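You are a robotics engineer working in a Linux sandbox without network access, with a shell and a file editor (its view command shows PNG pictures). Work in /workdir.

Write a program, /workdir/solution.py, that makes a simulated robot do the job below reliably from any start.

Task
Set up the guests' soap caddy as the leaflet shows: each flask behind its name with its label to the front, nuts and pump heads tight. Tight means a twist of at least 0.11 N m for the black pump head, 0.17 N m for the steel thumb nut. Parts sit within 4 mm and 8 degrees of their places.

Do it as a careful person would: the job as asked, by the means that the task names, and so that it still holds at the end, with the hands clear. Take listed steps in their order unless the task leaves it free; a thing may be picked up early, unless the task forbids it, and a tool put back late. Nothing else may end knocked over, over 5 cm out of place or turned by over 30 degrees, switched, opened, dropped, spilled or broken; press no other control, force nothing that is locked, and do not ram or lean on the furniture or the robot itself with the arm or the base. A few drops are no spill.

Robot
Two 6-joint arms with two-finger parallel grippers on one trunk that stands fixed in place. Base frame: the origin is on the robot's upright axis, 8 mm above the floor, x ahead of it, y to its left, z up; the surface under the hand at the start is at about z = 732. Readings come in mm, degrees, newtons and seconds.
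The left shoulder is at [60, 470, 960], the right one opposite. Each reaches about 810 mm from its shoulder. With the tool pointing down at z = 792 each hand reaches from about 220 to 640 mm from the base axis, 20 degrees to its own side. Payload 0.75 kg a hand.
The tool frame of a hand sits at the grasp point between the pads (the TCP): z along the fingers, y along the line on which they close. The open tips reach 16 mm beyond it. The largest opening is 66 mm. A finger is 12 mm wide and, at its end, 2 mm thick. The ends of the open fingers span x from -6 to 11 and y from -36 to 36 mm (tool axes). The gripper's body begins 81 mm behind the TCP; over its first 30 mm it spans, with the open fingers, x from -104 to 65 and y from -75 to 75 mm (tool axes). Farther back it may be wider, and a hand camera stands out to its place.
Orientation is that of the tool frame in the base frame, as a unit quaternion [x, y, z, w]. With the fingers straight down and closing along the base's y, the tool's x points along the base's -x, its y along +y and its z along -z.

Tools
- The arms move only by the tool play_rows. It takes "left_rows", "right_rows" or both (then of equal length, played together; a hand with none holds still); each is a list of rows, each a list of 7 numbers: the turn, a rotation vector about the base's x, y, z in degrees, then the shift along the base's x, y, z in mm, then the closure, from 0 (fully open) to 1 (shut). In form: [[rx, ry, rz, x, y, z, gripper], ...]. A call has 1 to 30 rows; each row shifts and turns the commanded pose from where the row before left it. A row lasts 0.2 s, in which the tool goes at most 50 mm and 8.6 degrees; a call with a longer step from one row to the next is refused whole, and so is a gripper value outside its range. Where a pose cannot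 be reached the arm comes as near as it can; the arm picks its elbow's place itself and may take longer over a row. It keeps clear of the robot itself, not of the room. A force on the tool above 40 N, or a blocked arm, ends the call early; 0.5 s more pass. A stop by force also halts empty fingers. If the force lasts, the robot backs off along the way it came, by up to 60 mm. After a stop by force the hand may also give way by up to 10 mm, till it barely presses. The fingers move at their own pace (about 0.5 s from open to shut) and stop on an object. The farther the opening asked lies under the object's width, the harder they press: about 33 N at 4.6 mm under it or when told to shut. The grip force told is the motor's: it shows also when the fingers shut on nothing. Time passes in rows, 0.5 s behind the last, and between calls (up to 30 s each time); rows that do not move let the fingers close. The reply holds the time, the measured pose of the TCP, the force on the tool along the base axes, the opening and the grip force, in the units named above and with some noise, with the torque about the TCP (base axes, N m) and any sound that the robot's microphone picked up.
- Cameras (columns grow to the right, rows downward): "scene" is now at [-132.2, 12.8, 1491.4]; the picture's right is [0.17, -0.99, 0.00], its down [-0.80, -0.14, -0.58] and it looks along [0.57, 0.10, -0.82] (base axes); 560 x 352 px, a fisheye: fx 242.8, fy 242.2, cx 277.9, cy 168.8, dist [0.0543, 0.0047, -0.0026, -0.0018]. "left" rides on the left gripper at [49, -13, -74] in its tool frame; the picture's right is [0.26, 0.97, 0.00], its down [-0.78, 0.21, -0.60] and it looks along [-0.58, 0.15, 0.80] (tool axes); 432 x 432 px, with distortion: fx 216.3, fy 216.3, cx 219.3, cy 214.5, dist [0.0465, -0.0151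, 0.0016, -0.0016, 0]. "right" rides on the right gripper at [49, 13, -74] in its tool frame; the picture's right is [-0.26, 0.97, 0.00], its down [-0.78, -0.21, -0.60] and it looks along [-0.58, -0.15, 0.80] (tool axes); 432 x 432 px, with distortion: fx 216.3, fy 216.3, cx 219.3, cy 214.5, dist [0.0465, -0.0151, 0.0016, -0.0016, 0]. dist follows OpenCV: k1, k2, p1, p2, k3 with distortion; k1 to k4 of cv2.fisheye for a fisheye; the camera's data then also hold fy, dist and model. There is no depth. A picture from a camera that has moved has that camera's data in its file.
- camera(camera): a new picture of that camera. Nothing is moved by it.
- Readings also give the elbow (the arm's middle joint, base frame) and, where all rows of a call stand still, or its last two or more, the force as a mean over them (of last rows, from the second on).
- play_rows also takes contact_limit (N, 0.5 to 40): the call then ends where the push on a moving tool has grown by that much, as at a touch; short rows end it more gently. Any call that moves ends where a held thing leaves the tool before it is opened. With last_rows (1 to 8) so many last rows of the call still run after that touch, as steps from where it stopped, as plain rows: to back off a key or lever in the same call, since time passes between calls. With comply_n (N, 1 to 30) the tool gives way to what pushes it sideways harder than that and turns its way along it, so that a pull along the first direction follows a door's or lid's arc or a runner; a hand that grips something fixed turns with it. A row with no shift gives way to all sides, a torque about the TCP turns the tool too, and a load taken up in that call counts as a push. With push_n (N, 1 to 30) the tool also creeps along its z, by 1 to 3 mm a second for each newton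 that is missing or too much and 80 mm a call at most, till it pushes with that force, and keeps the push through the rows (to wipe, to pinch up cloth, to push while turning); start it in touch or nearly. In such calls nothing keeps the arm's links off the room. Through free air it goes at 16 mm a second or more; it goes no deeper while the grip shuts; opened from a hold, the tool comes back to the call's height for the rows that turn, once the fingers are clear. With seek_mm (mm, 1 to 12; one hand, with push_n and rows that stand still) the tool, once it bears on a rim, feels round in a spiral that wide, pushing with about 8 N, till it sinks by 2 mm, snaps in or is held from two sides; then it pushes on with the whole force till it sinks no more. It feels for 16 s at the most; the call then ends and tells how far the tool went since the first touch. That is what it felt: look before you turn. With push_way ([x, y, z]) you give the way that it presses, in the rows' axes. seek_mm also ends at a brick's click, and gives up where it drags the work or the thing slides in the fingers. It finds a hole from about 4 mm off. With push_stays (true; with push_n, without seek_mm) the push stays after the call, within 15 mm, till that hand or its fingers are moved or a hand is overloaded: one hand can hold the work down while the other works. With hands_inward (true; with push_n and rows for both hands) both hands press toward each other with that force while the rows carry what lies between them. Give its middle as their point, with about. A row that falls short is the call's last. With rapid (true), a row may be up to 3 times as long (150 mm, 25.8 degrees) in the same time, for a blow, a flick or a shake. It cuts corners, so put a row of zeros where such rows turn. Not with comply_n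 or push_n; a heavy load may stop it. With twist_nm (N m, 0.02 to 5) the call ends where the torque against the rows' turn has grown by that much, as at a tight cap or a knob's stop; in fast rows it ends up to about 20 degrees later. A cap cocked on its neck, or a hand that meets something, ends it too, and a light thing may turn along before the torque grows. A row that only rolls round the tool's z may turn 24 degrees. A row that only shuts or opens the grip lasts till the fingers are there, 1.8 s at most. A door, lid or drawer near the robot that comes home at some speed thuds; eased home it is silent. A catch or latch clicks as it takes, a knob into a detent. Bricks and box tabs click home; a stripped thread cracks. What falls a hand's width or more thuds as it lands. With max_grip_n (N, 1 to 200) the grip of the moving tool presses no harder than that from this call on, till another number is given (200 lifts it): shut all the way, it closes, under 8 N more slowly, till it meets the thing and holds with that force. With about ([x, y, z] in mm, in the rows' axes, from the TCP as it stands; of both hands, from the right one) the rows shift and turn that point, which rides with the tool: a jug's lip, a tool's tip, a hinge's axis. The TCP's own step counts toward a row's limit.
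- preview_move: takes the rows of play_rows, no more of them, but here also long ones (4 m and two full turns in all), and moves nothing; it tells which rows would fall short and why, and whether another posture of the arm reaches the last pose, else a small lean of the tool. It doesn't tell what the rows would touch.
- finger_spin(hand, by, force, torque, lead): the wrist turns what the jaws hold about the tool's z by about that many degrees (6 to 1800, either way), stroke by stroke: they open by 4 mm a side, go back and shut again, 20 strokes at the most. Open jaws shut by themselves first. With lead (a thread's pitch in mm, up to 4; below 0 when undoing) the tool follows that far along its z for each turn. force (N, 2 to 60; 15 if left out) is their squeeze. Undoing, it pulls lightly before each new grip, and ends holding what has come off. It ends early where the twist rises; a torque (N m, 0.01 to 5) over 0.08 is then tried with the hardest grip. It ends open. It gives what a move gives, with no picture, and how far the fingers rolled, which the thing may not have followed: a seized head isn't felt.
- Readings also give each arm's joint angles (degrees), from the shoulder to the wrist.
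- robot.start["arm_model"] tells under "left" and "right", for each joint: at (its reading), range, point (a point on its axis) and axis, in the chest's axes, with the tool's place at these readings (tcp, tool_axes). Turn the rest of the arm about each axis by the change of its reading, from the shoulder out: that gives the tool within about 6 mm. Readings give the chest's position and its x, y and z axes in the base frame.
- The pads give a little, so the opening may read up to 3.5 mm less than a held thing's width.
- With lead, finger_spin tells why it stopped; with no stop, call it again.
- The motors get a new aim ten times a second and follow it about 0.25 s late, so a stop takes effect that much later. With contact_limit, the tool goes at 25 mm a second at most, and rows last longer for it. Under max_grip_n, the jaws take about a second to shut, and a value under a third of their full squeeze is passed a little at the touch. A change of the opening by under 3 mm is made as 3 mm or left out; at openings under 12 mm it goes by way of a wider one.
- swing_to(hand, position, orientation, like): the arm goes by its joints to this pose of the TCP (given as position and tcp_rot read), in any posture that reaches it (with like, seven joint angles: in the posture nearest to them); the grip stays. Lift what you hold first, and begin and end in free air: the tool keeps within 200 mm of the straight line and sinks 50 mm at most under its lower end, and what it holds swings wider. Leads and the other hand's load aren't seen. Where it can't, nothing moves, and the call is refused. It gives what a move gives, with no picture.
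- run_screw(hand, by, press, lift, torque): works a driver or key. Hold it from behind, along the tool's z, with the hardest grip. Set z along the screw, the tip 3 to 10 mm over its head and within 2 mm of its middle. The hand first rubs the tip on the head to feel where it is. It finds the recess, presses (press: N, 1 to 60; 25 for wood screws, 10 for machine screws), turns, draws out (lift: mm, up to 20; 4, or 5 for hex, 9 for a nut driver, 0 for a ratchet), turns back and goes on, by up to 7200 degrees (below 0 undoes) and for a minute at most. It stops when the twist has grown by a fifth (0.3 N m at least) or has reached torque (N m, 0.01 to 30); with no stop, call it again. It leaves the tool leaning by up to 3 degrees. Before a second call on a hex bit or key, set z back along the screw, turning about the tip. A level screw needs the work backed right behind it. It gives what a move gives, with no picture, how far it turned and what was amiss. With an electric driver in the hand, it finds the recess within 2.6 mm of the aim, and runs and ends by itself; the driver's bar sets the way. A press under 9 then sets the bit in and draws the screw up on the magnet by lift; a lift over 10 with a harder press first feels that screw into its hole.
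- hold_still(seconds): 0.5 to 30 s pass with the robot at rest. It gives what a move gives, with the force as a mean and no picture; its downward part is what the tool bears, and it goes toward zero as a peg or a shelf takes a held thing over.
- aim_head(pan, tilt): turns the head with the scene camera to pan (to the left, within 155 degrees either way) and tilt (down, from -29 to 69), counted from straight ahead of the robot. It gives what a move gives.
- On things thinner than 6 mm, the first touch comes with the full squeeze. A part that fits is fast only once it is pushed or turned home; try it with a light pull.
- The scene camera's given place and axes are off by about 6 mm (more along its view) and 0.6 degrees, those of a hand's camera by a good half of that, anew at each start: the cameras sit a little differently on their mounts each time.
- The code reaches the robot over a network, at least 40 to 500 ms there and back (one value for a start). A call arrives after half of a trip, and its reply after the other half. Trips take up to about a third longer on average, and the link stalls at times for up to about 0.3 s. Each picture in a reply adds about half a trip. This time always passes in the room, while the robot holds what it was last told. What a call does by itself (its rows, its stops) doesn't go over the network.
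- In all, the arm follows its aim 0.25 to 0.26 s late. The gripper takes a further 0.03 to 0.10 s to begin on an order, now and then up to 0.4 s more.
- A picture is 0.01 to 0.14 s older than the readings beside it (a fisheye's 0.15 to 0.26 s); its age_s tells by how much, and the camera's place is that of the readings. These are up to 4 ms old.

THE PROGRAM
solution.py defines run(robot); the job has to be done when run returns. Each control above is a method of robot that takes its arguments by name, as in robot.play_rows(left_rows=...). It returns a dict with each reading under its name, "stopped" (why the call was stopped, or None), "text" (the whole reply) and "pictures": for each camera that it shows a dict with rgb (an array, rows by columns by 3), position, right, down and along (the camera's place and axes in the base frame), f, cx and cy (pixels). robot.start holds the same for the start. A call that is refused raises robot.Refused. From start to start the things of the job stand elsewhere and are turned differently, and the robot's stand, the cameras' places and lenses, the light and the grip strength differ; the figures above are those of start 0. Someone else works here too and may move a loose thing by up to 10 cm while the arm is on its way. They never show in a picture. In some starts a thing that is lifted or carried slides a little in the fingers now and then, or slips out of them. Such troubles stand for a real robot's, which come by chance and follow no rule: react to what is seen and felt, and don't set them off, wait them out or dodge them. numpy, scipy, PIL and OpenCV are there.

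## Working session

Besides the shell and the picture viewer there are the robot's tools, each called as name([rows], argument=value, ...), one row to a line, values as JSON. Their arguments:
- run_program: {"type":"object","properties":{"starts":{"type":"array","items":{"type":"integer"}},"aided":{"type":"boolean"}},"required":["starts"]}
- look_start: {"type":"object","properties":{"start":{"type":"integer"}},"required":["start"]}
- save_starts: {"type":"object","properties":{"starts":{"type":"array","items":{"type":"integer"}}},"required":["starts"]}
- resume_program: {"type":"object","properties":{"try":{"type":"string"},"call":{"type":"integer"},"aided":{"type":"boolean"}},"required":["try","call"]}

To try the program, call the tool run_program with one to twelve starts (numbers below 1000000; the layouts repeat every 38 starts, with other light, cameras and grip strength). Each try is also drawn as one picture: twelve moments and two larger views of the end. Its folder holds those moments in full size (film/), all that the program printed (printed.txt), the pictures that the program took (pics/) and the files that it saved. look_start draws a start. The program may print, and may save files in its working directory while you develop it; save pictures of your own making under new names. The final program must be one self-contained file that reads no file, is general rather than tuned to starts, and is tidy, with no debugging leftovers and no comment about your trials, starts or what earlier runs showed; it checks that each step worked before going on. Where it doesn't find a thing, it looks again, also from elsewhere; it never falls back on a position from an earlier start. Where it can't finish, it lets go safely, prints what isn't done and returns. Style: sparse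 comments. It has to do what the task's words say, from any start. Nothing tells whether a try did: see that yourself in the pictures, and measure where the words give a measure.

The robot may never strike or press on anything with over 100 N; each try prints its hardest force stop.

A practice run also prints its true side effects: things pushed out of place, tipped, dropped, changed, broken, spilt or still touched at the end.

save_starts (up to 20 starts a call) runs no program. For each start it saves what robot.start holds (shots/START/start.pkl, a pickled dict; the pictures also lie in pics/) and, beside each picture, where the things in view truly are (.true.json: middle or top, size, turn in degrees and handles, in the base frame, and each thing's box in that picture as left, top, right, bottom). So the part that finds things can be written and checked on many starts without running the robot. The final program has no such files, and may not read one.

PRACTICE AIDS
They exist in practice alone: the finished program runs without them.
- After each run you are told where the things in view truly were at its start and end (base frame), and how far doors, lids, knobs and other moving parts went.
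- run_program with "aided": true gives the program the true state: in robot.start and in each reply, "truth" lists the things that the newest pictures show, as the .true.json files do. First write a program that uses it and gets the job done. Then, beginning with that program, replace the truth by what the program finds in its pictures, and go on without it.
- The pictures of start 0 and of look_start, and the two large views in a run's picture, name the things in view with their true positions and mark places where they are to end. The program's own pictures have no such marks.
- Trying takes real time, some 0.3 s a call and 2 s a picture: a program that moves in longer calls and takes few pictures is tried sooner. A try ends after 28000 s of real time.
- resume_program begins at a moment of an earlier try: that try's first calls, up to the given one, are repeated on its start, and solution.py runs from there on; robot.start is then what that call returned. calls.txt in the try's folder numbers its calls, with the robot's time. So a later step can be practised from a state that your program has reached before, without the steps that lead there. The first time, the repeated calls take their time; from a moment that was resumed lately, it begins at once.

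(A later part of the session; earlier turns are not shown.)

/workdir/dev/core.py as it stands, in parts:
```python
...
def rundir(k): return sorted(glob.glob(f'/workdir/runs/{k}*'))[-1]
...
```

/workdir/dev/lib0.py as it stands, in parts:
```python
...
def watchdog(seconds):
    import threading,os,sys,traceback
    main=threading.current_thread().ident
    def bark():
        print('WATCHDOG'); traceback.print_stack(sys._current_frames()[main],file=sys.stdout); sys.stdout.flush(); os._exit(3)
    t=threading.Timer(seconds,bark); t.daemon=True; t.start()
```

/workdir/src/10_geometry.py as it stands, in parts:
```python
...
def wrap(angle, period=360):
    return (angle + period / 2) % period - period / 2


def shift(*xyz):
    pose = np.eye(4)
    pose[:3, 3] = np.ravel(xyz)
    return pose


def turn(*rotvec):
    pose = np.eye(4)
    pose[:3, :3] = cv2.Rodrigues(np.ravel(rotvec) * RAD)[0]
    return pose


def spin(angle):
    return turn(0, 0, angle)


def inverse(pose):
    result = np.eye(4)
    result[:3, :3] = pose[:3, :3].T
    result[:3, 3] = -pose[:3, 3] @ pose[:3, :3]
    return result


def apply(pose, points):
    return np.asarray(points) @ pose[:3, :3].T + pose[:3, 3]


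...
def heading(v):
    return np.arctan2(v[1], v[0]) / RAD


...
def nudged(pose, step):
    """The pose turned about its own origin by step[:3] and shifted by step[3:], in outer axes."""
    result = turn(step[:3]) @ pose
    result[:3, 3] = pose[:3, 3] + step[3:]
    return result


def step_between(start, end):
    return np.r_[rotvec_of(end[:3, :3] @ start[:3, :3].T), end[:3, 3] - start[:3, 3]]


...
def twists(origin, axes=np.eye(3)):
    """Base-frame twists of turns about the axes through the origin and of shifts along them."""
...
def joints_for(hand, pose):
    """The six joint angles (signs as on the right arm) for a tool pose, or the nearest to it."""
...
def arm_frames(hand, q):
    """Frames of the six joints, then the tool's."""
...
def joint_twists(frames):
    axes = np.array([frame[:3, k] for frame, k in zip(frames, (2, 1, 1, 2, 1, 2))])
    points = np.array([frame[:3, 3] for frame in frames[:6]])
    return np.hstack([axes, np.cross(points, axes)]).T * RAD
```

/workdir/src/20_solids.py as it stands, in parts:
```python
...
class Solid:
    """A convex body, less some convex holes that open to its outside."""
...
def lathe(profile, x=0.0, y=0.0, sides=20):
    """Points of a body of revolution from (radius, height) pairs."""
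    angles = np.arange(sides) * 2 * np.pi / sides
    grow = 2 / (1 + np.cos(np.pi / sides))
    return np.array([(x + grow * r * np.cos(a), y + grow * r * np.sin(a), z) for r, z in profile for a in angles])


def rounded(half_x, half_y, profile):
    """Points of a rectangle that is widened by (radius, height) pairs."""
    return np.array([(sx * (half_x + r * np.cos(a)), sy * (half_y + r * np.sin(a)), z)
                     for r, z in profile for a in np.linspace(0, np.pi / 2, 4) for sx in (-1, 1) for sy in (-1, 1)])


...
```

View /workdir/pics/m1.png

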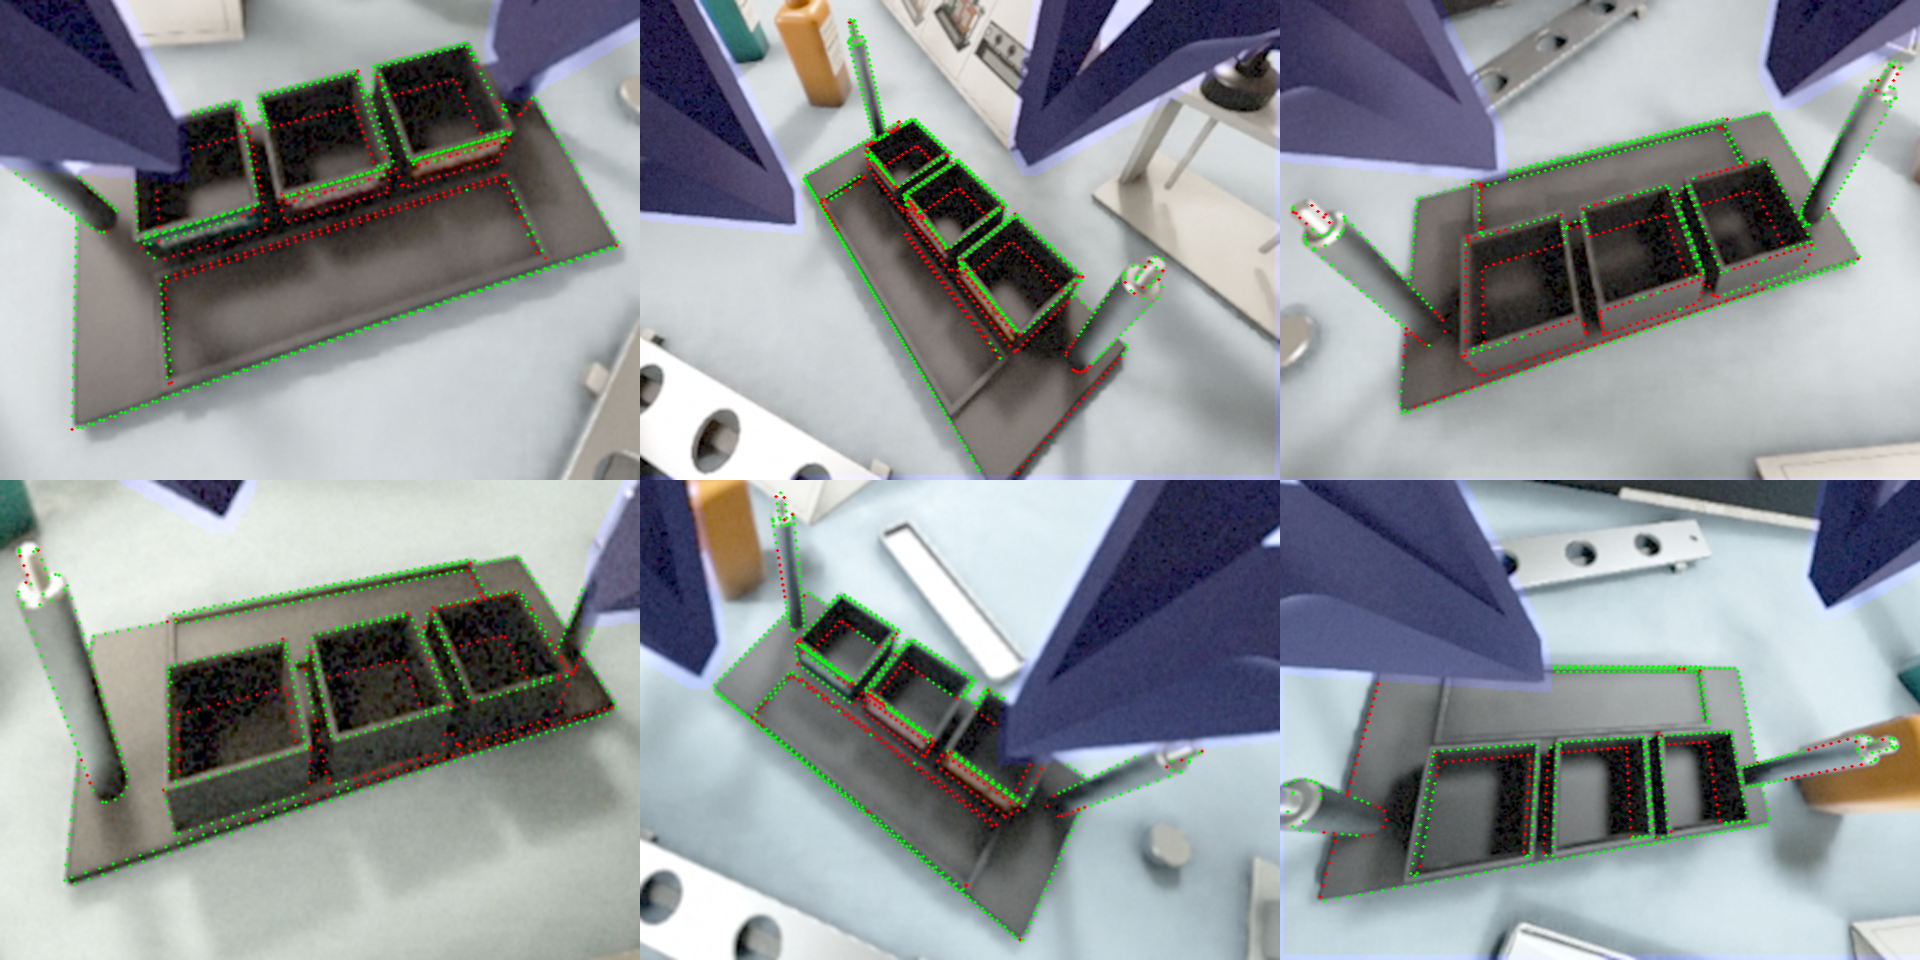

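```bash
cd /workdir && cat > src/25_parts.py <<'E'
# ---------------------------------------------------------------- the parts
# In each part's own frame x runs along its length, -y is its front and z is up.

COLOURS = ("teal", "pink", "orange")
FLASKS = tuple(colour + " flask" for colour in COLOURS)
NUTS = ("first nut", "second nut")
PUMPS = ("first pump", "second pump", "third pump")
SLOTS, POSTS, ROW = (-62, 0, 62), (-112, 112), 25.25
FLOOR, POCKET_TOP, POST_TOP, STUD_TOP = 6, 42.5, 128, 146
FLASK_TOP, PLATE_TOP, NUT_TOP, REST_TOP, STAND_TOP = 142, 6, 15.5, 14, 114


def caddy_solids():
    def walls(outer, inner, height):
        return Solid(box(*outer, (1, height)), holes=[Solid(box(*inner, (1, height)))], top="black top")

    solids = [Solid(box(126, 55, (0, FLOOR))), walls((89.5, (-54, -8)), (86.5, (-51, -11.3)), 13.5)]
    for x, colour in zip(SLOTS, COLOURS):
        solids.append(walls(*[((x - k, x + k), (ROW - k, ROW + k)) for k in (26.6, 24.6)], POCKET_TOP))
        solids.append(Solid(box((x - 23.5, x + 23.5), (ROW - 26.8, ROW - 26.6), (34, 41.5)), colour, drawn=False))
    for x in POSTS:
        solids.append(Solid(lathe([(6.1, 1), (6.1, POST_TOP - 0.7)], x, ROW), "post", top="silver"))
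        solids.append(Solid(lathe([(2.6, POST_TOP - 3), (2.6, STUD_TOP - 1)], x, ROW, 12), "post", top="silver"))
    return solids


def flask_solids(colour):
    body = np.r_[rounded(16, 16, [(4.5, 0), (6.5, 3), (6.5, 111), (5.2, 115)]), rounded(8, 8, [(5, 121.5)])]
    return [Solid(body, colour),
            Solid(lathe([(11.9, 119), (11.9, FLASK_TOP - 0.3)]), colour),
            Solid(lathe([(9, FLASK_TOP - 3), (9, FLASK_TOP - 0.1)])),
            Solid(box(17.6, (-22.7, -20), (44, 100)), "label")]


def pump_solids():
    ring = lathe([(2.8, 0)], sides=8)[:, [0, 2, 1]]
    knee = ring + [0, -23.3, 42.3]
    return [Solid(lathe([(15.9, 0), (15.9, 14.2), (5, 24)])),
            Solid(lathe([(3.6, 22), (3.6, 39)], sides=10)),
            Solid(lathe([(10.4, 37.3), (10.4, 46.2), (8.9, 47.7)])),
            Solid(np.r_[ring + [0, -5, 42.8], knee]),
            Solid(np.r_[knee, apply(turn(45, 0, 0), 0.85 * ring) + [0, -28.2, 38.6]]),
            Solid(lathe([(2.1, -98), (2.1, 0)], sides=8), "grey")]


def finger_solids():
    """The finger on the tool's +y side when the jaws are shut."""
    knuckle = box((-22.2, 20.3), (6, 24.8), (-39.8,))
    bulge = [(16.8 + 10.3 * np.cos(a), y, -49 + 10.3 * np.sin(a))
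             for a in np.linspace(-np.pi / 2, np.pi / 4, 6) for y in (7.8, 26.2)]
    return [Solid(np.r_[box((-1, 8.6), (0.4, 0.6), (16.3,)), knuckle]),
            Solid(np.r_[knuckle, box((-27.8,), (7.8, 26.3), (-56.6,)), bulge], drawn=False),
            Solid(box((-17.9, 18.8), (7.8, 26.3), (-71.7, -56.6)), drawn=False)]


SHAPES = {
    "caddy": caddy_solids(),
    "dish": [Solid(rounded(80, 13, [(5, 0), (5, 13.5)]), "table", top="steel")],
    "plate": [Solid(box(124, 21.1, (0, PLATE_TOP)), "table", top="silver", holes=[
        Solid(lathe([(r, 0), (r, PLATE_TOP)], x)) for r, places in ((13.5, SLOTS), (3.7, POSTS)) for x in places])],
    "rest": [Solid(box(95, 26, (0, REST_TOP - 0.5)), "table")],
    "stand": [Solid(box(95, 40, (0, 5)), "grey"), Solid(box(89, 15.3, (106, STAND_TOP)), "grey"),
              Solid(box((-89, -84), 15, (1, 108)), "grey"), Solid(box((84, 89), 15, (1, 108)), "grey")],
    **{flask: flask_solids(colour) for flask, colour in zip(FLASKS, COLOURS)},
    **dict.fromkeys(NUTS, [Solid(lathe([(11.4, 0), (11.4, NUT_TOP)]), "table", top="steel")]),
    **dict.fromkeys(PUMPS, pump_solids()),
}
FINGERS = {side: [Solid(s.points * [1, side, 1], drawn=s.drawn) for s in finger_solids()] for side in (-1, 1)}
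CAMERA_MOUNT = {"left": shift(48.3, -12.55, -74.45) @ turn(-31.2, -23.98, 72.4),
                "right": shift(49.5, 13.3, -73.35) @ turn(-25.72, -33.3, 100.8)}
FULL_OPENING = 66


def finger_bodies(tool, opening):
    return [(solids, tool @ shift(0, side * opening / 2, 0)) for side, solids in FINGERS.items()]
E
cat > src/40_world.py <<'E'
# ---------------------------------------------------------------- where everything is

FREE = 1e3
ARM_DOUBT = vec(1, 0.8, 0.8, 3, 1.3, 1.5, 0.5, 0.5, 0.5, 4, 4, 4)
HAND_DOUBT = vec(0.25, 0.25, 0.2, 0.8, 0.8, 0.8)


class World:
    """A Kalman filter over a tree of frames. Each frame has six errors: turns and shifts in its own axes."""

    def __init__(self):
        names = ["table", "scene camera", *SHAPES]
        names += [hand + piece for hand in HANDS for piece in (" joints", " shoulder", "", " camera")]
        self.slot = {name: slice(6 * k, 6 * k + 6) for k, name in enumerate(names)}
        self.covariance = np.zeros((6 * len(names),) * 2)
        self.local, self.parent = {}, {}
        self.offsets = {hand: np.zeros(6) for hand in HANDS}
        self.reading, self.bent = {}, {}
        self.place("table", shift(0, 0, 735), (0.03, 0.03, 0.01, 0.01, 0.01, 12))
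        for hand in HANDS:
            self.place(hand + " shoulder", shift(SHOULDER[hand]), ARM_DOUBT[6:])
            self.place(hand + " joints", np.eye(4), ARM_DOUBT[:6], hand + " shoulder")
            self.place(hand, np.eye(4), HAND_DOUBT, hand + " joints")
            self.place(hand + " camera", CAMERA_MOUNT[hand], (0.4, 0.4, 0.4, 2.5, 2.5, 4.5), hand)

    def place(self, name, local, doubt, parent=None):
        slot = self.slot[name]
        self.local[name], self.parent[name] = local, parent
        self.covariance[slot], self.covariance[:, slot] = 0, 0
        self.covariance[slot, slot] = np.diag(np.square(doubt))

    def forget(self, name):
        for child in self.children(name):
            self.attach(child, "table")
        self.local.pop(name, None)
        self.parent.pop(name, None)

    def things(self):
        return [name for name in SHAPES if name in self.local]

    def children(self, name):
        return [thing for thing in self.things() if self.parent[thing] == name]

    def pose(self, name, seen_from=None):
        pose = self.pose(self.parent[name]) @ self.local[name] if name else np.eye(4)
        return inverse(self.pose(seen_from)) @ pose if seen_from else pose

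    def gain(self, name):
        """The frame's twist for each error."""
        if name is None:
            return np.zeros((6, len(self.covariance)))
        gain, pose = self.gain(self.parent[name]), self.pose(name)
        gain[:, self.slot[name]] = self.bent[name] if name in self.bent else twists(pose[:3, 3], pose[:3, :3])
        return gain

    def relative_gain(self, name, other, frame):
        return np.linalg.solve(twists(frame[:3, 3], frame[:3, :3]), self.gain(name) - self.gain(other))

    def doubt(self, name, other, frame):
        gain = self.relative_gain(name, other, frame)
        return gain @ self.covariance @ gain.T

    def attach(self, name, parent):
        change = np.eye(len(self.covariance))
        change[self.slot[name]] = self.relative_gain(name, parent, self.pose(name))
        self.covariance = change @ self.covariance @ change.T
        self.local[name], self.parent[name] = self.pose(name, parent), parent

    def loosen(self, name, doubt, frame=None):
        """Allows for an unseen move of the thing, measured in the given frame."""
        own = self.pose(name)
        frame = own if frame is None else frame
        spread = np.linalg.solve(twists(own[:3, 3], own[:3, :3]), twists(frame[:3, 3], frame[:3, :3])) * doubt
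        self.covariance[self.slot[name], self.slot[name]] += spread @ spread.T

    def correct(self, gain, information, evidence):
        """Takes in a measurement of gain @ errors, in information form."""
        cross = self.covariance @ gain.T
        weight = cross @ np.linalg.inv(np.eye(len(gain)) + information @ gain @ cross)
        self.covariance -= weight @ information @ cross.T
        self.covariance = (self.covariance + self.covariance.T) / 2
        errors = weight @ evidence
        for name in self.local:
            step = errors[self.slot[name]]
            self.local[name] = self.local[name] @ shift(step[3:]) @ turn(step[:3])
        for hand in HANDS:
            self.offsets[hand] += errors[self.slot[hand + " joints"]]
            self.read(hand, self.reading[hand])

    def pin(self, name, other, local, doubt):
        """Takes in that the thing has this pose in the other's frame, with these doubts along the pose's axes."""
        step = step_between(inverse(local) @ self.pose(name, other), np.eye(4))
        frame = self.pose(other) @ local @ shift(-step[3:])
        information = np.diag(1 / np.square(doubt))
        self.correct(self.relative_gain(name, other, frame), information, information @ step)

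    def bend(self, hand, reading):
        joints = joints_for(hand, reading)
        frames = arm_frames(hand, joints + self.offsets[hand])
        return shift(-SHOULDER[hand]) @ frames[-1] @ inverse(arm_frames(hand, joints)[-1]) @ reading, frames

    def read(self, hand, reading):
        """Takes in a new reading; the part of the hand's error that no offset explains changes with the way gone."""
        way = step_between(self.reading.get(hand, reading), reading)
        kept, slot = np.exp(-norm(way[:3]) / 90 - norm(way[3:]) / 300), self.slot[hand]
        self.covariance[slot] *= kept
        self.covariance[:, slot] *= kept
        self.covariance[slot, slot] += np.diag(HAND_DOUBT ** 2) * (1 - kept ** 2)
        self.local[hand] = nudged(np.eye(4), kept * step_between(np.eye(4), self.local[hand]))
        self.local[hand + " joints"], frames = self.bend(hand, reading)
        self.reading[hand], self.bent[hand + " joints"] = reading, joint_twists(frames)

    def reading_for(self, hand, tool):
        """What the arm reads when its tool truly has this pose."""
        reading = tool
        for _ in range(3):
            true = self.local[hand + " shoulder"] @ self.bend(hand, reading)[0] @ self.local[hand]
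            reading = nudged(reading, step_between(true, tool))
        return reading
E
cat > src/50_arms.py <<'E'
# ---------------------------------------------------------------- moving an arm

# A joint stands still until its command leads it by more than its friction allows.
LEAD_MIDDLE, LEAD_PLAY = vec(0, -0.3, -0.5, 0, 0, 0), vec(0.2, 1.25, 0.75, 0.15, 0.42, 0.15)


def blend(start, end, share):
    return nudged(start, share * step_between(start, end))


class Arm:
    def __init__(self, rig, hand):
        self.rig, self.world, self.hand = rig, rig.world, hand
        self.lead, self.closure = LEAD_MIDDLE.copy(), 0.0

    @property
    def tool(self):
        return self.world.pose(self.hand)

    @property
    def opening(self):
        return self.rig.readings[self.hand + "_grip_width"]

    @property
    def joints(self):
        return joints_for(self.hand, self.world.reading[self.hand])

    def play(self, steps, **options):
        rows = [[*map(float, step), self.closure] for step in steps]
        for first in range(0, len(rows), 30):
            reply = self.rig.call("play_rows", **{self.hand + "_rows": rows[first:first + 30]}, **options)
            if reply["stopped"]:
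                return reply["stopped"]
        return None

    def open_to(self, opening, **options):
        self.closure = float(np.clip(1 - opening / FULL_OPENING, 0, 1))
        self.play(np.zeros((3, 6)), **options)

    def follow(self, path, pace=30.0, care=1.0, **options):
        """Moves the tool through true poses, leading each joint by its friction. Tells why it stopped early."""
        joints, lead, steps = self.joints, self.lead, []
        command = arm_frames(self.hand, joints + lead)[-1]
        for pose in path:
            change = wrap(joints_for(self.hand, self.world.reading_for(self.hand, pose)) - joints)
            wanted = LEAD_MIDDLE + np.sign(change) * LEAD_PLAY
            lead = lead + (wanted - lead) * care * np.minimum(np.abs(change) / 0.04, 1)
            joints = joints + change
            previous, command = command, arm_frames(self.hand, joints + lead)[-1]
            step = step_between(previous, command)
            count = int(max(norm(step[3:]) / pace, norm(step[:3]) / min(8, pace / 2))) + 1
            steps += [step / count] * count
        stopped = self.play(steps + [np.zeros(6)] * 2, **options)
        self.lead = np.clip(wrap(joints + lead - self.joints), LEAD_MIDDLE - LEAD_PLAY, LEAD_MIDDLE + LEAD_PLAY)
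        return stopped


class Rig:
    """The robot, its latest readings and what is known of the world."""

    def __init__(self, robot):
        self.robot, self.world, self.readings = robot, World(), {}
        self.note(robot.start)
        self.arms = {hand: Arm(self, hand) for hand in HANDS}

    def note(self, reply):
        if "left_position" in reply:
            self.readings = reply
            for hand in HANDS:
                turned = Rotation.from_quat(reply[hand + "_tcp_rot"]).as_rotvec(degrees=True)
                self.world.read(hand, shift(reply[hand + "_position"]) @ turn(turned))
        return reply

    def call(self, control, **arguments):
        return self.note(getattr(self.robot, control)(**arguments))
E
cat > solution.py <<'E'
import sys; sys.path.insert(0,'/workdir/dev')
from core import *
from lib0 import watchdog
def run(robot):
    watchdog(400)
    rig=Rig(robot); rng=np.random.default_rng(int(robot.start['left_position'][0]*10)); log=[]
    for h in HANDS: rig.arms[h].follow([shift(260,480*SIDE[h],1080)@DOWNWARD])
    for h in HANDS:
        a=rig.arms[h]; sg=SIDE[h]
        orig=a.play
        def play(steps,**k):
            p0=rig.world.reading[h]; q0=rig.readings[h+'_joint angles']; r=orig(steps,**k); log.append((h,p0,np.array(steps),rig.world.reading[h],q0,rig.readings[h+'_joint angles'],rig.readings[h+'_wrist_force'],rig.readings[h+'_torque'])); return r
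        a.play=play
        for pos,tl in[((330,250*sg,1060),0),((400,20*sg,1060),5),((480,0,1080),35)]:
            az=heading(vec(*pos)-SHOULDER[h]); base=shift(pos)@spin(az)@turn(0,-tl,0)@spin(rng.uniform(-60,60))@DOWNWARD
            for n in range(4):
                goal=nudged(base,np.r_[rng.normal(size=3)*1,rng.normal(size=3)*3])
                for it in range(4):
                    q=a.joints; qs=joints_for(h,goal); a.follow([goal],care=1 if n==0 and it==0 else .9)
                    print(h,n,it,step_between(goal,a.tool),'want',qs-q,'err',a.joints-qs)
        a.follow([shift(260,480*SIDE[h],1080)@DOWNWARD])
    pickle.dump(log,open('log.pkl','wb')); print('\n'*60)
E
```

```text
(no output)
```

run_program(starts=[34], aided=true)

```text
start 34: the program ran to its end; ended at 152 s after 100 calls; force stops 0; side effects: none; picture: runs/011_start34/film.png
truly, at the start (base frame, mm): black bottle caddy middle [417.0, 27.0, 810.0], turned -89.0 degrees; steel drip dish middle [554.0, 308.0, 744.0], turned 65.0 degrees; teal shampoo flask middle [431.0, 326.0, 808.0], turned -109.0 degrees; pink conditioner flask middle [525.0, 449.0, 808.0], turned -116.0 degrees; orange shower gel flask middle [331.0, 259.0, 808.0], turned 41.0 degrees; silver lock plate middle [239.0, 15.0, 754.0], turned -93.0 degrees; steel thumb nut middle [443.0, -138.0, 745.0], turned -40.0 degrees; steel thumb nut middle [347.0, -292.0, 745.0], turned -5.0 degrees; black pump head middle [426.0, -210.0, 826.0], turned -86.0 degrees; black pump head middle [430.0, -271.0, 826.0], turned -86.0 degrees; black pump head middle [434.0, -333.0, 826.0], turned -86.0 degrees; grey drying stand middle [437.0, -271.0, 794.0], turned -86.0 degrees; grey plate rest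 middle [239.0, 15.0, 744.0], turned -93.0 degrees
truly, at the end (base frame, mm): black bottle caddy middle [417.0, 27.0, 810.0], turned -89.0 degrees; steel drip dish middle [554.0, 308.0, 744.0], turned 65.0 degrees; teal shampoo flask middle [431.0, 326.0, 808.0], turned -109.0 degrees; pink conditioner flask middle [525.0, 449.0, 808.0], turned -116.0 degrees; orange shower gel flask middle [331.0, 259.0, 808.0], turned 41.0 degrees; silver lock plate middle [239.0, 15.0, 754.0], turned -93.0 degrees; steel thumb nut middle [443.0, -138.0, 745.0], turned -40.0 degrees; steel thumb nut middle [347.0, -292.0, 745.0], turned -5.0 degrees; black pump head middle [426.0, -210.0, 826.0], turned -86.0 degrees; black pump head middle [430.0, -271.0, 826.0], turned -86.0 degrees; black pump head middle [434.0, -333.0, 826.0], turned -86.0 degrees; grey drying stand middle [437.0, -271.0, 794.0], turned -86.0 degrees
2  2.04 -0.03 -0.84 -0.05]
right 3 2 [  0.58  -0.38  -0.16 -11.28 -14.47  -2.45] want [ 0.2   2.92 -2.04  0.03  0.84  0.05] err [ 0.02 -2.69  4.01  0.03 -2.01  0.18]
right 3 3 [ -0.4    0.22  -0.2   -9.68 -12.37 -14.85] want [-0.02  2.69 -4.01 -0.03  2.01 -0.18] err [ 0.06 -1.22  3.66 -0.1  -1.99  0.22]
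right 0 0 [-0.84  0.62 -0.3   0.99  1.28 -3.46] want [ -5.63 -15.26  28.46   1.72 -46.16  41.86] err [ 0.12  1.41 -2.2  -0.41  1.81  0.49]
right 0 1 [-0.13 -0.13 -0.35  0.69  0.08 -0.16] want [-0.12 -1.41  2.2   0.41 -1.81 -0.49] err [ 0.09  0.16 -0.26 -0.46  0.09  0.45]
right 0 2 [ 0.03 -0.    0.07  0.29  0.18 -0.06] want [-0.09 -0.16  0.26  0.46 -0.09 -0.45] err [-0.03  0.08 -0.12  0.09  0.02 -0.11]
right 0 3 [ 0.03 -0.    0.07  0.19  0.08  0.34] want [ 0.03 -0.08  0.12 -0.09 -0.02  0.11] err [-0.03  0.06 -0.16  0.09  0.08 -0.11]
right 1 0 [ 0.52 -0.49 -0.24 -2.43 -1.39  5.85] want [ 0.81  3.36 -6.92 -2.85  5.67  2.65] err [ 0.16 -1.34  1.5  -0.27 -0.87  0.42]
right 1 1 [-0.17 -0.11  0.31 -0.03  0.41  0.05] want [-0.16  1.34 -1.5   0.27  0.87 -0.42] err [ 0.03  0.18 -0.35  0.01  0.22 -0.35]
right 1 2 [-0.19 -0.   -0.15  0.77  0.21  0.15] want [-0.03 -0.18  0.35 -0.01 -0.22  0.35] err [ 0.02  0.48 -0.94 -0.21  0.6   0.13]
right 1 3 [-0.28  0.38 -0.19  0.97  0.21 -4.55] want [-0.02 -0.48  0.94  0.21 -0.6  -0.13] err [-0.05  0.46 -0.11 -0.01  0.12  0.17]
right 2 0 [ 0.37 -0.55  0.17 -2.34  0.1   4.04] want [ 0.34  1.43 -3.33  0.31  1.82 -0.19] err [ 0.22 -1.08  1.4  -0.18 -0.96  0.01]
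right 2 1 [-0.06  0.31  0.16 -0.24  0.8  -0.06] want [-0.22  1.08 -1.4   0.18  0.96 -0.01] err [-0.02  0.58 -1.15  0.27  0.81 -0.13]
right 2 2 [-0.3   0.34  0.12  0.96  1.2  -5.66] want [ 0.02 -0.58  1.15 -0.27 -0.81  0.13] err [-0.03  0.63 -0.2   0.14  0.02 -0.14]
right 2 3 [-0.33  0.31  0.23  0.46  0.3  -3.56] want [ 0.03 -0.63  0.2  -0.14 -0.02  0.14] err [-0.07  0.46 -0.29  0.2   0.29 -0.3 ]
right 3 0 [ 0.27  0.02 -0.37 -0.57  0.02  2.87] want [ 0.28 -0.61  0.57  0.06 -1.05 -0.86] err [ 0.07 -0.06 -0.39 -0.1   0.26  0.5 ]
right 3 1 [ 0.16 -0.11  0.17 -0.07  1.12 -0.33] want [-0.07  0.06  0.39  0.1  -0.26 -0.5 ] err [ 0.04  0.01  0.13  0.1  -0.33 -0.13]
right 3 2 [ 0.63 -0.61  0.15  0.13 -0.78 11.57] want [-0.04 -0.01 -0.13 -0.1   0.33  0.13] err [-0.09  0.06 -2.07  0.12  1.13 -0.26]
right 3 3 [-0.09 -0.08  0.13  0.03  0.22  0.87] want [ 0.09 -0.06  2.07 -0.12 -1.13  0.26] err [ 0.02  0.21 -0.56 -0.03  0.35 -0.15]
```

```bash
cd /workdir && grep left $(ls -d runs/* | tail -1)/printed.txt | head -48
```

```text
left 0 0 [-0.02  0.23  0.12  2.36 -1.78 -1.46] want [-42.35  27.87 -20.34  -0.63  -8.18  13.75] err [ 0.11  0.67 -0.49 -0.16 -0.01 -0.01]
left 0 1 [ 0.19  0.38 -0.14 -1.04  0.82 -1.36] want [-0.11 -0.67  0.49  0.16  0.01  0.01] err [ 0.05  0.02  0.23 -0.09  0.16  0.19]
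left 0 2 [ 0.07 -0.34 -0.13  0.16  0.52  1.74] want [-0.05 -0.02 -0.23  0.09 -0.16 -0.19] err [-0.07 -0.19 -0.12  0.27  0.08  0.06]
left 0 3 [ 0.34  0.43  0.27 -0.04  1.02 -2.66] want [ 0.07  0.19  0.12 -0.27 -0.08 -0.06] err [ 0.13  0.24  0.23 -0.    0.08 -0.14]
left 1 0 [ 0.38  0.27 -0.05  0.15  0.17 -0.22] want [-1.94  1.1  -1.83  2.98  1.67 -2.13] err [-0.03  0.3  -0.31  0.11  0.46  0.04]
left 1 1 [ 0.22 -0.03 -0.16 -0.65  0.77 -0.82] want [ 0.03 -0.3   0.31 -0.11 -0.46 -0.04] err [-0.08 -0.11  0.29  0.19 -0.06  0.07]
left 1 2 [ 0.13  0.28  0.21 -0.45  0.17  0.98] want [ 0.08  0.11 -0.29 -0.19  0.06 -0.07] err [ 0.02  0.11 -0.31 -0.09  0.5  -0.16]
left 1 3 [ 0.18  0.13 -0.31 -0.75  1.07 -0.02] want [-0.02 -0.11  0.31  0.09 -0.5   0.16] err [ 0.02 -0.11  0.13  0.05  0.18  0.34]
left 2 0 [ 0.09 -0.07 -0.11 -0.39  1.37  0.6 ] want [ 0.87 -1.49  1.14 -1.37 -1.35  0.25] err [ 0.07 -0.22  0.14  0.11  0.09  0.18]
left 2 1 [-0.37  0.04  0.04  1.31 -1.93  0.6 ] want [-0.07  0.22 -0.14 -0.11 -0.09 -0.18] err [ 0.08  0.29 -0.45 -0.32 -0.05  0.03]
left 2 2 [ 0.1   0.45 -0.11 -1.39  0.67 -0.1 ] want [-0.08 -0.29  0.45  0.32  0.05 -0.03] err [ 0.06 -0.02  0.03 -0.21  0.39  0.17]
left 2 3 [ 0.19 -0.38 -0.1   0.51 -0.73  2.4 ] want [-0.06  0.02 -0.03  0.21 -0.39 -0.17] err [-0.26  0.05 -0.51  0.39  0.29 -0.15]
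left 3 0 [ 0.03  0.16  0.24  0.04 -0.35 -1.58] want [ 1.44  0.72  1.5  -2.06 -1.17  1.83] err [ 0.    0.15  0.13 -0.08 -0.14 -0.23]
left 3 1 [-0.14 -0.4  -0.16  0.64 -0.45  2.52] want [-0.   -0.15 -0.13  0.08  0.14  0.23] err [-0.07 -0.13 -0.33  0.14  0.07  0.09]
left 3 2 [ 0.03  0.16 -0.01  0.14 -0.35 -0.98] want [ 0.07  0.13  0.33 -0.14 -0.07 -0.09] err [ 0.01  0.16 -0.   -0.08 -0.02  0.03]
left 3 3 [ 0.02 -0.09  0.09 -0.16  0.45 -0.88] want [-0.01 -0.16  0.    0.08  0.02 -0.03] err [-0.   -0.11  0.29  0.07 -0.24 -0.09]
left 0 0 [  0.29  -0.37  -0.33 -11.72  13.44 -12.84] want [-13.94  51.66 -81.39  -0.53  26.12 -55.55] err [-0.29 -1.36  3.27  0.53 -1.9   0.31]
left 0 1 [  0.39   0.44   0.   -14.02  13.24 -14.04] want [ 0.29  1.36 -3.27 -0.53  1.9  -0.31] err [-0.29 -1.02  2.84 -0.09 -1.25 -0.31]
left 0 2 [  1.72   0.97   0.34  -9.72  12.94 -28.94] want [ 0.29  1.02 -2.84  0.09  1.25  0.31] err [-0.09  0.63  2.68  0.33 -1.36 -0.26]
left 0 3 [ -0.42  -0.5    0.01 -10.12  17.04  -4.04] want [ 0.09 -0.63 -2.68 -0.33  1.36  0.26] err [ 0.19 -0.98  0.68  0.14 -0.34  0.26]
left 1 0 [-0.6   0.08  0.04 -5.89  9.61 -2.62] want [ 0.4   0.42 -0.68 -0.96 -1.85  2.75] err [ 0.3  -0.35  0.   -0.49 -0.08  0.02]
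left 1 1 [  0.22   0.19   0.17  -4.59   7.61 -14.52] want [-0.3   0.35  0.    0.49  0.08 -0.02] err [ 0.11 -1.9   5.51  0.04 -3.32  0.08]
left 1 2 [ 0.49  0.37 -0.18 -9.19  9.71 -8.22] want [-0.11  1.9  -5.51 -0.04  3.32 -0.08] err [-0.14 -2.37  5.07  0.04 -2.09  0.13]
left 1 3 [-1.12 -1.    0.19 -6.59 12.21  7.98] want [ 0.14  2.37 -5.07 -0.04  2.09 -0.13] err [ 0.21 -2.14  1.34  0.11 -0.7   0.1 ]
left 2 0 [ 0.32  0.21 -0.03 -6.22  9.31 -8.64] want [-1.77  2.52 -1.34  4.97  1.2   1.42] err [ 0.05 -1.07  2.69 -0.01 -1.24  0.02]
left 2 1 [-0.22 -0.28 -0.16 -6.62  8.51 -3.54] want [-0.05  1.07 -2.69  0.01  1.24 -0.02] err [-0.06 -0.24  0.    0.09 -0.11  0.14]
left 2 2 [ 0.17  0.   -0.04 -6.22  8.91 -6.54] want [ 0.06  0.24  0.   -0.09  0.11 -0.14] err [-0.01  0.07  0.    0.1   0.07  0.08]
left 2 3 [-0.43 -0.14 -0.17 -5.32  6.91 -7.84] want [ 0.01 -0.07  0.   -0.1  -0.07 -0.08] err [ 0.04 -1.22  2.85 -0.21 -2.06  0.03]
left 3 0 [ -0.56  -0.55   0.41 -10.93  15.88  -4.82] want [ 0.99  1.56 -2.85 -3.26  3.1  -1.42] err [ 0.06 -2.77  4.44  0.14 -2.45 -0.27]
left 3 1 [ -0.86  -0.28   0.06 -13.23  15.78  -0.92] want [-0.06  2.77 -4.44 -0.14  2.45  0.27] err [ 0.01 -2.15  2.41 -0.31 -1.11 -0.18]
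left 3 2 [  0.78   0.51  -0.28 -11.93  13.28 -17.82] want [-0.01  2.15 -2.41  0.31  1.11  0.18] err [-0.17 -0.25  2.15  0.07 -0.97  0.15]
left 3 3 [  0.94   0.84  -0.06 -11.33  12.98 -23.22] want [ 0.17  0.25 -2.15 -0.07  0.97 -0.15] err [-0.08 -1.39  5.5  -0.09 -2.86 -0.03]
left 0 0 [-1.87  0.37 -0.99  0.59 -2.22 15.73] want [  5.09 -10.83  18.6   -0.68 -40.49  34.24] err [ 0.59  1.41 -5.19 -2.25  2.71  0.97]
left 0 1 [ 0.   -0.11 -0.02  2.09  1.18  0.43] want [-0.59 -1.41  5.19  2.25 -2.71 -0.97] err [ 0.24  0.18 -0.37 -0.09  0.13  0.29]
left 0 2 [ 0.14 -0.05 -0.01  0.49  0.58 -0.77] want [-0.24 -0.18  0.37  0.09 -0.13 -0.29] err [ 0.04 -0.02  0.16  0.08 -0.06  0.09]
left 0 3 [-0.05  0.15  0.01 -0.01  0.28 -1.17] want [-0.04  0.02 -0.16 -0.08  0.06 -0.09] err [ 0.06 -0.12  0.42 -0.16 -0.23  0.02]
left 1 0 [-0.33  0.04 -0.1  -0.04  0.79  0.45] want [-0.91 -2.29  3.93  3.28 -1.33 -0.37] err [ 0.16 -0.44  0.77 -0.37 -0.56  0.19]
left 1 1 [ 0.   -0.1  -0.1  -0.24  1.19  2.35] want [-0.16  0.44 -0.77  0.37  0.56 -0.19] err [ 0.07 -0.26  0.02 -0.04  0.17  0.2 ]
left 1 2 [-0.32 -0.48 -0.02 -0.44 -0.61  5.05] want [-0.07  0.26 -0.02  0.04 -0.17 -0.2 ] err [-0.12 -0.16 -0.48  0.19  0.09 -0.06]
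left 1 3 [-0.05  0.04 -0.15 -0.64 -0.91 -1.35] want [ 0.12  0.16  0.48 -0.19 -0.09  0.06] err [-0.07 -0.05  0.35 -0.1  -0.32  0.06]
left 2 0 [-0.29 -0.06  0.05 -1.56 -1.08  2.07] want [-0.16  1.11 -2.72 -1.55  1.17  0.  ] err [-0.18 -0.21  0.06  0.02 -0.11 -0.27]
left 2 1 [ 0.09  0.17  0.01 -0.76 -0.58  0.37] want [ 0.18  0.21 -0.06 -0.02  0.11  0.27] err [-0.09  0.24 -0.57  0.    0.51 -0.12]
left 2 2 [ 0.26  0.21 -0.07  1.04 -0.08 -4.53] want [ 0.09 -0.24  0.57 -0.   -0.51  0.12] err [ 0.09  0.27  0.28 -0.09 -0.22  0.17]
left 2 3 [ 0.12 -0.12 -0.07  0.54  1.02  3.97] want [-0.09 -0.27 -0.28  0.09  0.22 -0.17] err [ 0.08  0.27 -1.27  0.05  1.01  0.21]
left 3 0 [-0.09 -0.26 -0.03  1.76  1.08 -0.97] want [ 0.3   0.03  1.78  0.26 -0.1   1.31] err [ 0.19 -0.26  0.74 -0.   -0.72  0.25]
left 3 1 [ 0.06 -0.21 -0.01  0.96  2.08  1.83] want [-0.19  0.26 -0.74  0.    0.72 -0.25] err [ 0.17 -0.29  0.2   0.06 -0.    0.24]
left 3 2 [-0.3   0.23  0.08 -1.14  0.08  1.93] want [-0.17  0.29 -0.2  -0.06  0.   -0.24] err [ 0.01 -0.22  0.04 -0.28  0.11 -0.17]
left 3 3 [-0.75 -0.4  -0.23 -0.14 -2.12  3.33] want [-0.01  0.22 -0.04  0.28 -0.11  0.17] err [-0.05 -0.18 -0.02 -0.28 -0.63  0.13]
```

```bash
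cd /workdir/dev && cat > t4.py <<'E'
from core import *
L=pickle.load(open(rundir('011')+'/log.pkl','rb'))
for h in HANDS:
  for a,b in((0,16),(33,48))[:1+(h=='left')]:
    M=[l for l in L if l[0]==h][a:b]; C=M[0][1]; print(h)
    for _,p0,steps,p1,q0,q1,F,T in M:
        c0=joints_for(h,C)
        for s in steps: C=nudged(C,s)
        q=joints_for(h,p1); w=np.r_[vec(*T)*1000+np.cross(p1[:3,3],F),F]
        print('dc',joints_for(h,C)-c0,'dq',q-joints_for(h,p0),'lead',joints_for(h,C)-q,'tau',-w@joint_twists(arm_frames(h,q))/RAD/1000)
E
timeout 100 python t4.py
```

```text
left
dc [-42.39  29.55 -22.19  -0.73  -7.91  13.96] dq [-42.24  28.54 -20.83  -0.79  -8.19  13.75] lead [-0.15  1.01 -1.36  0.06  0.27  0.21] tau [-0.06 -0.08 -1.87 -0.06 -1.26  0.  ]
dc [-0.11 -2.32  1.43  0.29  0.19  0.01] dq [-0.06 -0.64  0.72  0.07  0.17  0.2 ] lead [-0.2  -0.66 -0.65  0.28  0.3   0.03] tau [-0.2  -0.22  1.9  -0.06  1.59 -0.01]
dc [-0.05 -0.12 -1.29  0.09 -0.2  -0.29] dq [-0.12 -0.21 -0.35  0.36 -0.07 -0.13] lead [-0.13 -0.57 -1.6   0.01  0.17 -0.13] tau [ 0.27 -1.   -0.71  0.16 -0.05 -0.05]
dc [ 0.37  2.22  1.24 -0.3  -0.08 -0.06] dq [ 0.2   0.43  0.35 -0.27 -0.01 -0.2 ] lead [ 0.04  1.22 -0.7  -0.02  0.1   0.01] tau [ 0.05  0.54  0.05  0.06 -0.15  0.02]
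dc [-2.13  1.51 -2.87  3.22  2.43 -2.24] dq [-1.96  1.4  -2.14  3.09  2.13 -2.1 ] lead [-0.12  1.34 -1.43  0.1   0.4  -0.13] tau [-0.43 -0.19 -1.85 -0.15 -1.   -0.01]
dc [ 0.23 -2.25  1.3  -0.26 -0.74 -0.04] dq [-0.06 -0.41  0.59  0.08 -0.52  0.03] lead [ 0.17 -0.5  -0.73 -0.23  0.18 -0.2 ] tau [-0.1  -0.08  2.25 -0.14  1.53 -0.03]
dc [ 0.14  2.07 -1.3  -0.19  0.75 -0.07] dq [ 0.1   0.22 -0.6  -0.28  0.56 -0.24] lead [ 0.2   1.36 -1.43 -0.14  0.37 -0.04] tau [ 0.23 -0.39 -2.13  0.13 -1.09 -0.01]
dc [-0.21 -2.07  1.3   0.28 -0.75  0.29] dq [-0.   -0.22  0.45  0.14 -0.32  0.5 ] lead [-0.01 -0.5  -0.57 -0.   -0.06 -0.26] tau [0.08 0.2  2.2  0.06 1.24 0.02]
dc [ 1.07 -1.79  1.37 -1.57 -1.37  0.51] dq [ 0.94 -1.72  1.27 -1.27 -1.27  0.42] lead [ 0.12 -0.57 -0.47 -0.31 -0.16 -0.17] tau [ 0.16 -0.05  2.07  0.07  1.28 -0.01]
dc [-0.34  2.25 -1.37 -0.11 -0.06 -0.26] dq [ 0.    0.51 -0.58 -0.42 -0.13 -0.15] lead [-0.22  1.17 -1.26  0.01 -0.08 -0.28] tau [ 0.01 -0.26 -1.86 -0.02 -1.16  0.03]
dc [-0.08 -2.08  1.31  0.32  0.73 -0.04] dq [-0.01 -0.31  0.48  0.1   0.43  0.14] lead [-0.28 -0.61 -0.44  0.22  0.22 -0.45] tau [-0.06  0.03  2.18 -0.02  1.66 -0.02]
dc [-0.06  0.92 -1.11  0.21 -0.71 -0.17] dq [-0.32  0.07 -0.54  0.6  -0.09 -0.32] lead [-0.02  0.24 -1.   -0.17 -0.4  -0.3 ] tau [ 0.01 -0.66 -1.33  0.01 -0.65 -0.  ]
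dc [ 1.55  2.02  2.07 -2.05 -1.15  1.95] dq [ 1.45  0.87  1.62 -2.14 -1.3   1.6 ] lead [ 0.08  1.39 -0.55 -0.08 -0.24  0.05] tau [-0.05  0.76  0.87 -0.06  0.02  0.  ]
dc [-0.05 -2.15 -1.27  0.28  0.75  0.23] dq [-0.08 -0.28 -0.46  0.22  0.2   0.32] lead [ 0.11 -0.48 -1.36 -0.02  0.3  -0.03] tau [ 0.05 -1.18 -0.52  0.07  0.46  0.01]
dc [ 0.08  2.08  1.23 -0.27 -0.68 -0.28] dq [ 0.09  0.29  0.33 -0.22 -0.08 -0.05] lead [ 0.1   1.31 -0.46 -0.07 -0.29 -0.26] tau [ 0.2   0.95  0.91  0.05 -0.06 -0.04]
dc [-0.15 -2.08  0.04  0.27  0.29 -0.03] dq [-0.02 -0.27  0.3   0.16 -0.23 -0.12] lead [-0.03 -0.5  -0.72  0.04  0.22 -0.17] tau [-0.16  0.38  1.97 -0.02  0.98 -0.03]
left
dc [-0.58 -1.29  4.99  2.23 -2.63 -1.  ] dq [-0.35 -1.23  4.82  2.16 -2.57 -0.69] lead [-0.23 -0.05  0.17  0.07 -0.06 -0.32] tau [-0.06  0.85  2.93  0.04  2.87  0.02]
dc [-0.23 -0.17  0.37  0.08 -0.13 -0.28] dq [-0.2  -0.2   0.53  0.18 -0.2  -0.2 ] lead [-0.27 -0.03  0.01 -0.02 -0.   -0.4 ] tau [-0.44  0.12  1.98 -0.12  2.19 -0.  ]
dc [-0.04  1.27 -1.5  -0.28  0.83 -0.08] dq [ 0.02 -0.1   0.26 -0.24 -0.17 -0.08] lead [-0.33  1.34 -1.75 -0.07  0.99 -0.41] tau [-0.08 -1.11 -0.67 -0.08 -0.14 -0.04]
dc [-0.92 -3.58  5.5   3.41 -2.2  -0.44] dq [-0.75 -2.74  4.7   2.91 -1.88 -0.18] lead [-0.5   0.5  -0.96  0.43  0.68 -0.67] tau [-0.53  1.07  3.15 -0.14  2.75  0.03]
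dc [-0.15  2.34 -1.6   0.35  0.88 -0.18] dq [-0.09  0.19 -0.75  0.34  0.72  0.01] lead [-0.55  2.65 -1.81  0.45  0.84 -0.87] tau [-0.   -1.43 -2.62  0.04 -2.04 -0.01]
dc [-0.06  0.27 -0.08  0.03 -0.73 -0.2 ] dq [-0.19  0.09 -0.5   0.23 -0.08 -0.26] lead [-0.43  2.83 -1.39  0.26  0.19 -0.8 ] tau [-0.4  -1.63 -3.07 -0.08 -2.55  0.03]
dc [ 0.37  0.26  1.23 -0.29 -0.04  0.28] dq [ 0.06  0.12  0.83 -0.3  -0.41  0.12] lead [-0.11  2.97 -0.99  0.26  0.57 -0.65] tau [-0.4   1.29  1.13 -0.17  0.56  0.01]
dc [-0.51  1.07 -3.61 -1.67  1.62  0.07] dq [-0.33  0.91 -2.66 -1.53  1.06 -0.27] lead [-0.29  3.13 -1.94  0.12  1.13 -0.31] tau [ 0.15 -1.44 -2.74  0.02 -2.25 -0.01]
dc [ 0.34  0.23 -0.14 -0.    0.13  0.26] dq [ 0.09  0.45 -0.64 -0.01  0.62  0.15] lead [-0.04  2.9  -1.44  0.13  0.64 -0.2 ] tau [ 0.24 -1.95 -3.24  0.1  -2.54  0.06]
dc [ 0.08 -2.52  1.87  0.01 -1.03  0.11] dq [ 0.18  0.03  0.86 -0.09 -0.73  0.29] lead [-0.14  0.36 -0.43  0.24  0.34 -0.39] tau [ 0.16 -1.81 -0.99  0.04 -0.09  0.02]
dc [-0.37 -0.39 -1.07  0.27  0.65 -0.28] dq [-0.01  0.01 -1.56  0.14  1.22  0.03] lead [-0.49 -0.04  0.06  0.37 -0.24 -0.7 ] tau [-0.37 -2.24 -1.51 -0.07 -0.42  0.02]
dc [0.65 2.19 1.31 0.36 0.16 1.54] dq [ 0.49 -0.22  2.52  0.25 -0.82  1.57] lead [-0.34  2.38 -1.15  0.48  0.74 -0.73] tau [ 0.1   1.4   1.87  0.05  1.32 -0.  ]
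dc [-0.34  0.63 -1.44 -0.01  0.85 -0.25] dq [-0.01 -0.04 -0.54  0.07  0.72 -0.01] lead [-0.66  3.05 -2.06  0.41  0.87 -0.97] tau [-0.36 -1.53 -2.84 -0.06 -2.28  0.01]
dc [-0.17  0.33 -0.27 -0.29  0.03 -0.23] dq [-0.16  0.07 -0.16 -0.34  0.11 -0.41] lead [-0.67  3.3  -2.16  0.46  0.79 -0.79] tau [ 0.19 -0.52 -1.37 -0.02 -1.28 -0.06]
dc [-0.02  0.24 -0.09  0.3  -0.72  0.27] dq [-0.07  0.04 -0.06  0.01 -0.74  0.3 ] lead [-0.62  3.5  -2.19  0.76  0.8  -0.82] tau [-0.25 -0.09 -0.97 -0.   -1.12  0.03]
right
dc [ 42.04  29.82 -23.85   2.74  -6.9   14.69] dq [ 41.95  29.34 -23.75   2.85  -6.67  15.02] lead [ 0.09  0.48 -0.09 -0.1  -0.23 -0.33] tau [ 0.4  -0.42 -2.29  0.33 -1.21 -0.01]
dc [ 0.23 -2.37  1.53 -0.5  -0.31 -0.29] dq [ 0.32 -0.63  1.03 -0.46 -0.31 -0.42] lead [ 0.01 -1.25  0.41 -0.14 -0.24 -0.2 ] tau [ 0.49 -0.34  2.09  0.16  1.49 -0.02]
dc [-0.37 -0.44  0.48 -0.03  0.26  0.28] dq [-0.05 -0.39  0.16 -0.11  0.27  0.32] lead [-0.31 -1.3   0.72 -0.06 -0.25 -0.24] tau [0.15 0.18 2.53 0.01 1.81 0.04]
dc [-0.03 -0.05  0.31  0.27 -0.26 -0.28] dq [-0.   -0.04  0.44 -0.01 -0.15 -0.02] lead [-0.34 -1.31  0.59  0.22 -0.36 -0.5 ] tau [-0.09  0.16  2.34 -0.03  1.37  0.  ]
dc [ 0.68 -0.05  1.4  -1.31 -1.12  0.35] dq [ 0.45 -0.12  1.41 -0.88 -1.02  0.06] lead [-0.11 -1.24  0.58 -0.21 -0.47 -0.22] tau [ 0.07  0.07  2.2  -0.03  1.29  0.  ]
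dc [-0.33  2.27 -1.37 -0.16 -0.09 -0.01] dq [-0.14  0.62 -0.61 -0.45 -0.43 -0.13] lead [-0.31  0.41 -0.18  0.08 -0.13 -0.1 ] tau [-0.35 -0.69 -2.44 -0.2  -1.12 -0.02]
dc [ 0.04 -2.1   1.3   0.3   0.78  0.12] dq [-0.01 -0.19  0.22  0.08  0.95 -0.11] lead [-0.26 -1.5   0.9   0.31 -0.3   0.13] tau [ 0.21  0.14  2.38  0.12  1.74 -0.03]
dc [ 0.09 -0.38  0.27  0.22 -0.77  0.23] dq [ 0.01 -0.5   0.5   0.48 -0.6   0.47] lead [-0.18 -1.37  0.67  0.05 -0.47 -0.1 ] tau [-0.18 -0.07  2.16 -0.08  1.34  0.01]
dc [ 0.72  4.2  -4.07 -1.89  3.13 -1.38] dq [ 0.75  2.1  -2.82 -1.79  2.32 -1.1 ] lead [-0.21  0.73 -0.57 -0.05  0.34 -0.38] tau [ 0.08 -0.52 -2.3  -0.   -1.08 -0.  ]
dc [-0.37 -1.85 -0.11 -0.04  0.09 -0.26] dq [-0.07  0.12 -0.16  0.04  0.4  -0.29] lead [-0.52 -1.24 -0.53 -0.13  0.04 -0.35] tau [-0.18 -1.25 -0.7  -0.07  0.44  0.04]
dc [-0.21 -0.39  1.34 -0.08 -0.79  0.21] dq [-0.28 -0.55  0.48  0.06 -0.33 -0.17] lead [-0.45 -1.08  0.34 -0.26 -0.42  0.03] tau [ 0.   -0.    2.36 -0.01  1.45 -0.01]
dc [ 0.38  2.27 -1.27 -0.14  0.14  0.21] dq [ 0.25  0.44 -0.41 -0.45 -0.2   0.25] lead [-0.31  0.75 -0.52  0.05 -0.08 -0.01] tau [-0.11 -0.47 -2.52 -0.13 -1.43  0.01]
dc [-0.48 -2.63 -0.33 -0.34  0.52  0.19] dq [-0.32 -0.74 -0.39 -0.44  0.45  0.5 ] lead [-0.47 -1.14 -0.46  0.14 -0.   -0.31] tau [ 0.16 -1.24 -1.15  0.03  0.11  0.03]
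dc [ 0.33  2.1   1.32  0.33 -0.76 -0.33] dq [-0.02  0.45  0.49  0.34 -0.46 -0.37] lead [-0.12  0.52  0.38  0.14 -0.3  -0.27] tau [ 0.14  0.71  0.21  0.1  -0.18 -0.01]
dc [ 0.05 -2.13 -1.23  0.03  0.74  0.2 ] dq [ 0.13 -0.51 -0.33 -0.14  0.28  0.12] lead [-0.2  -1.1  -0.52  0.3   0.16 -0.19] tau [ 0.33 -1.55 -1.02  0.24  0.4   0.03]
dc [-0.36  2.12 -0.12  0.14 -0.71 -0.2 ] dq [-0.3   0.06 -0.05  0.37 -0.31 -0.3 ] lead [-0.26  0.96 -0.59  0.06 -0.25 -0.1 ] tau [ 0.04 -0.37 -1.84  0.03 -1.21 -0.03]
```

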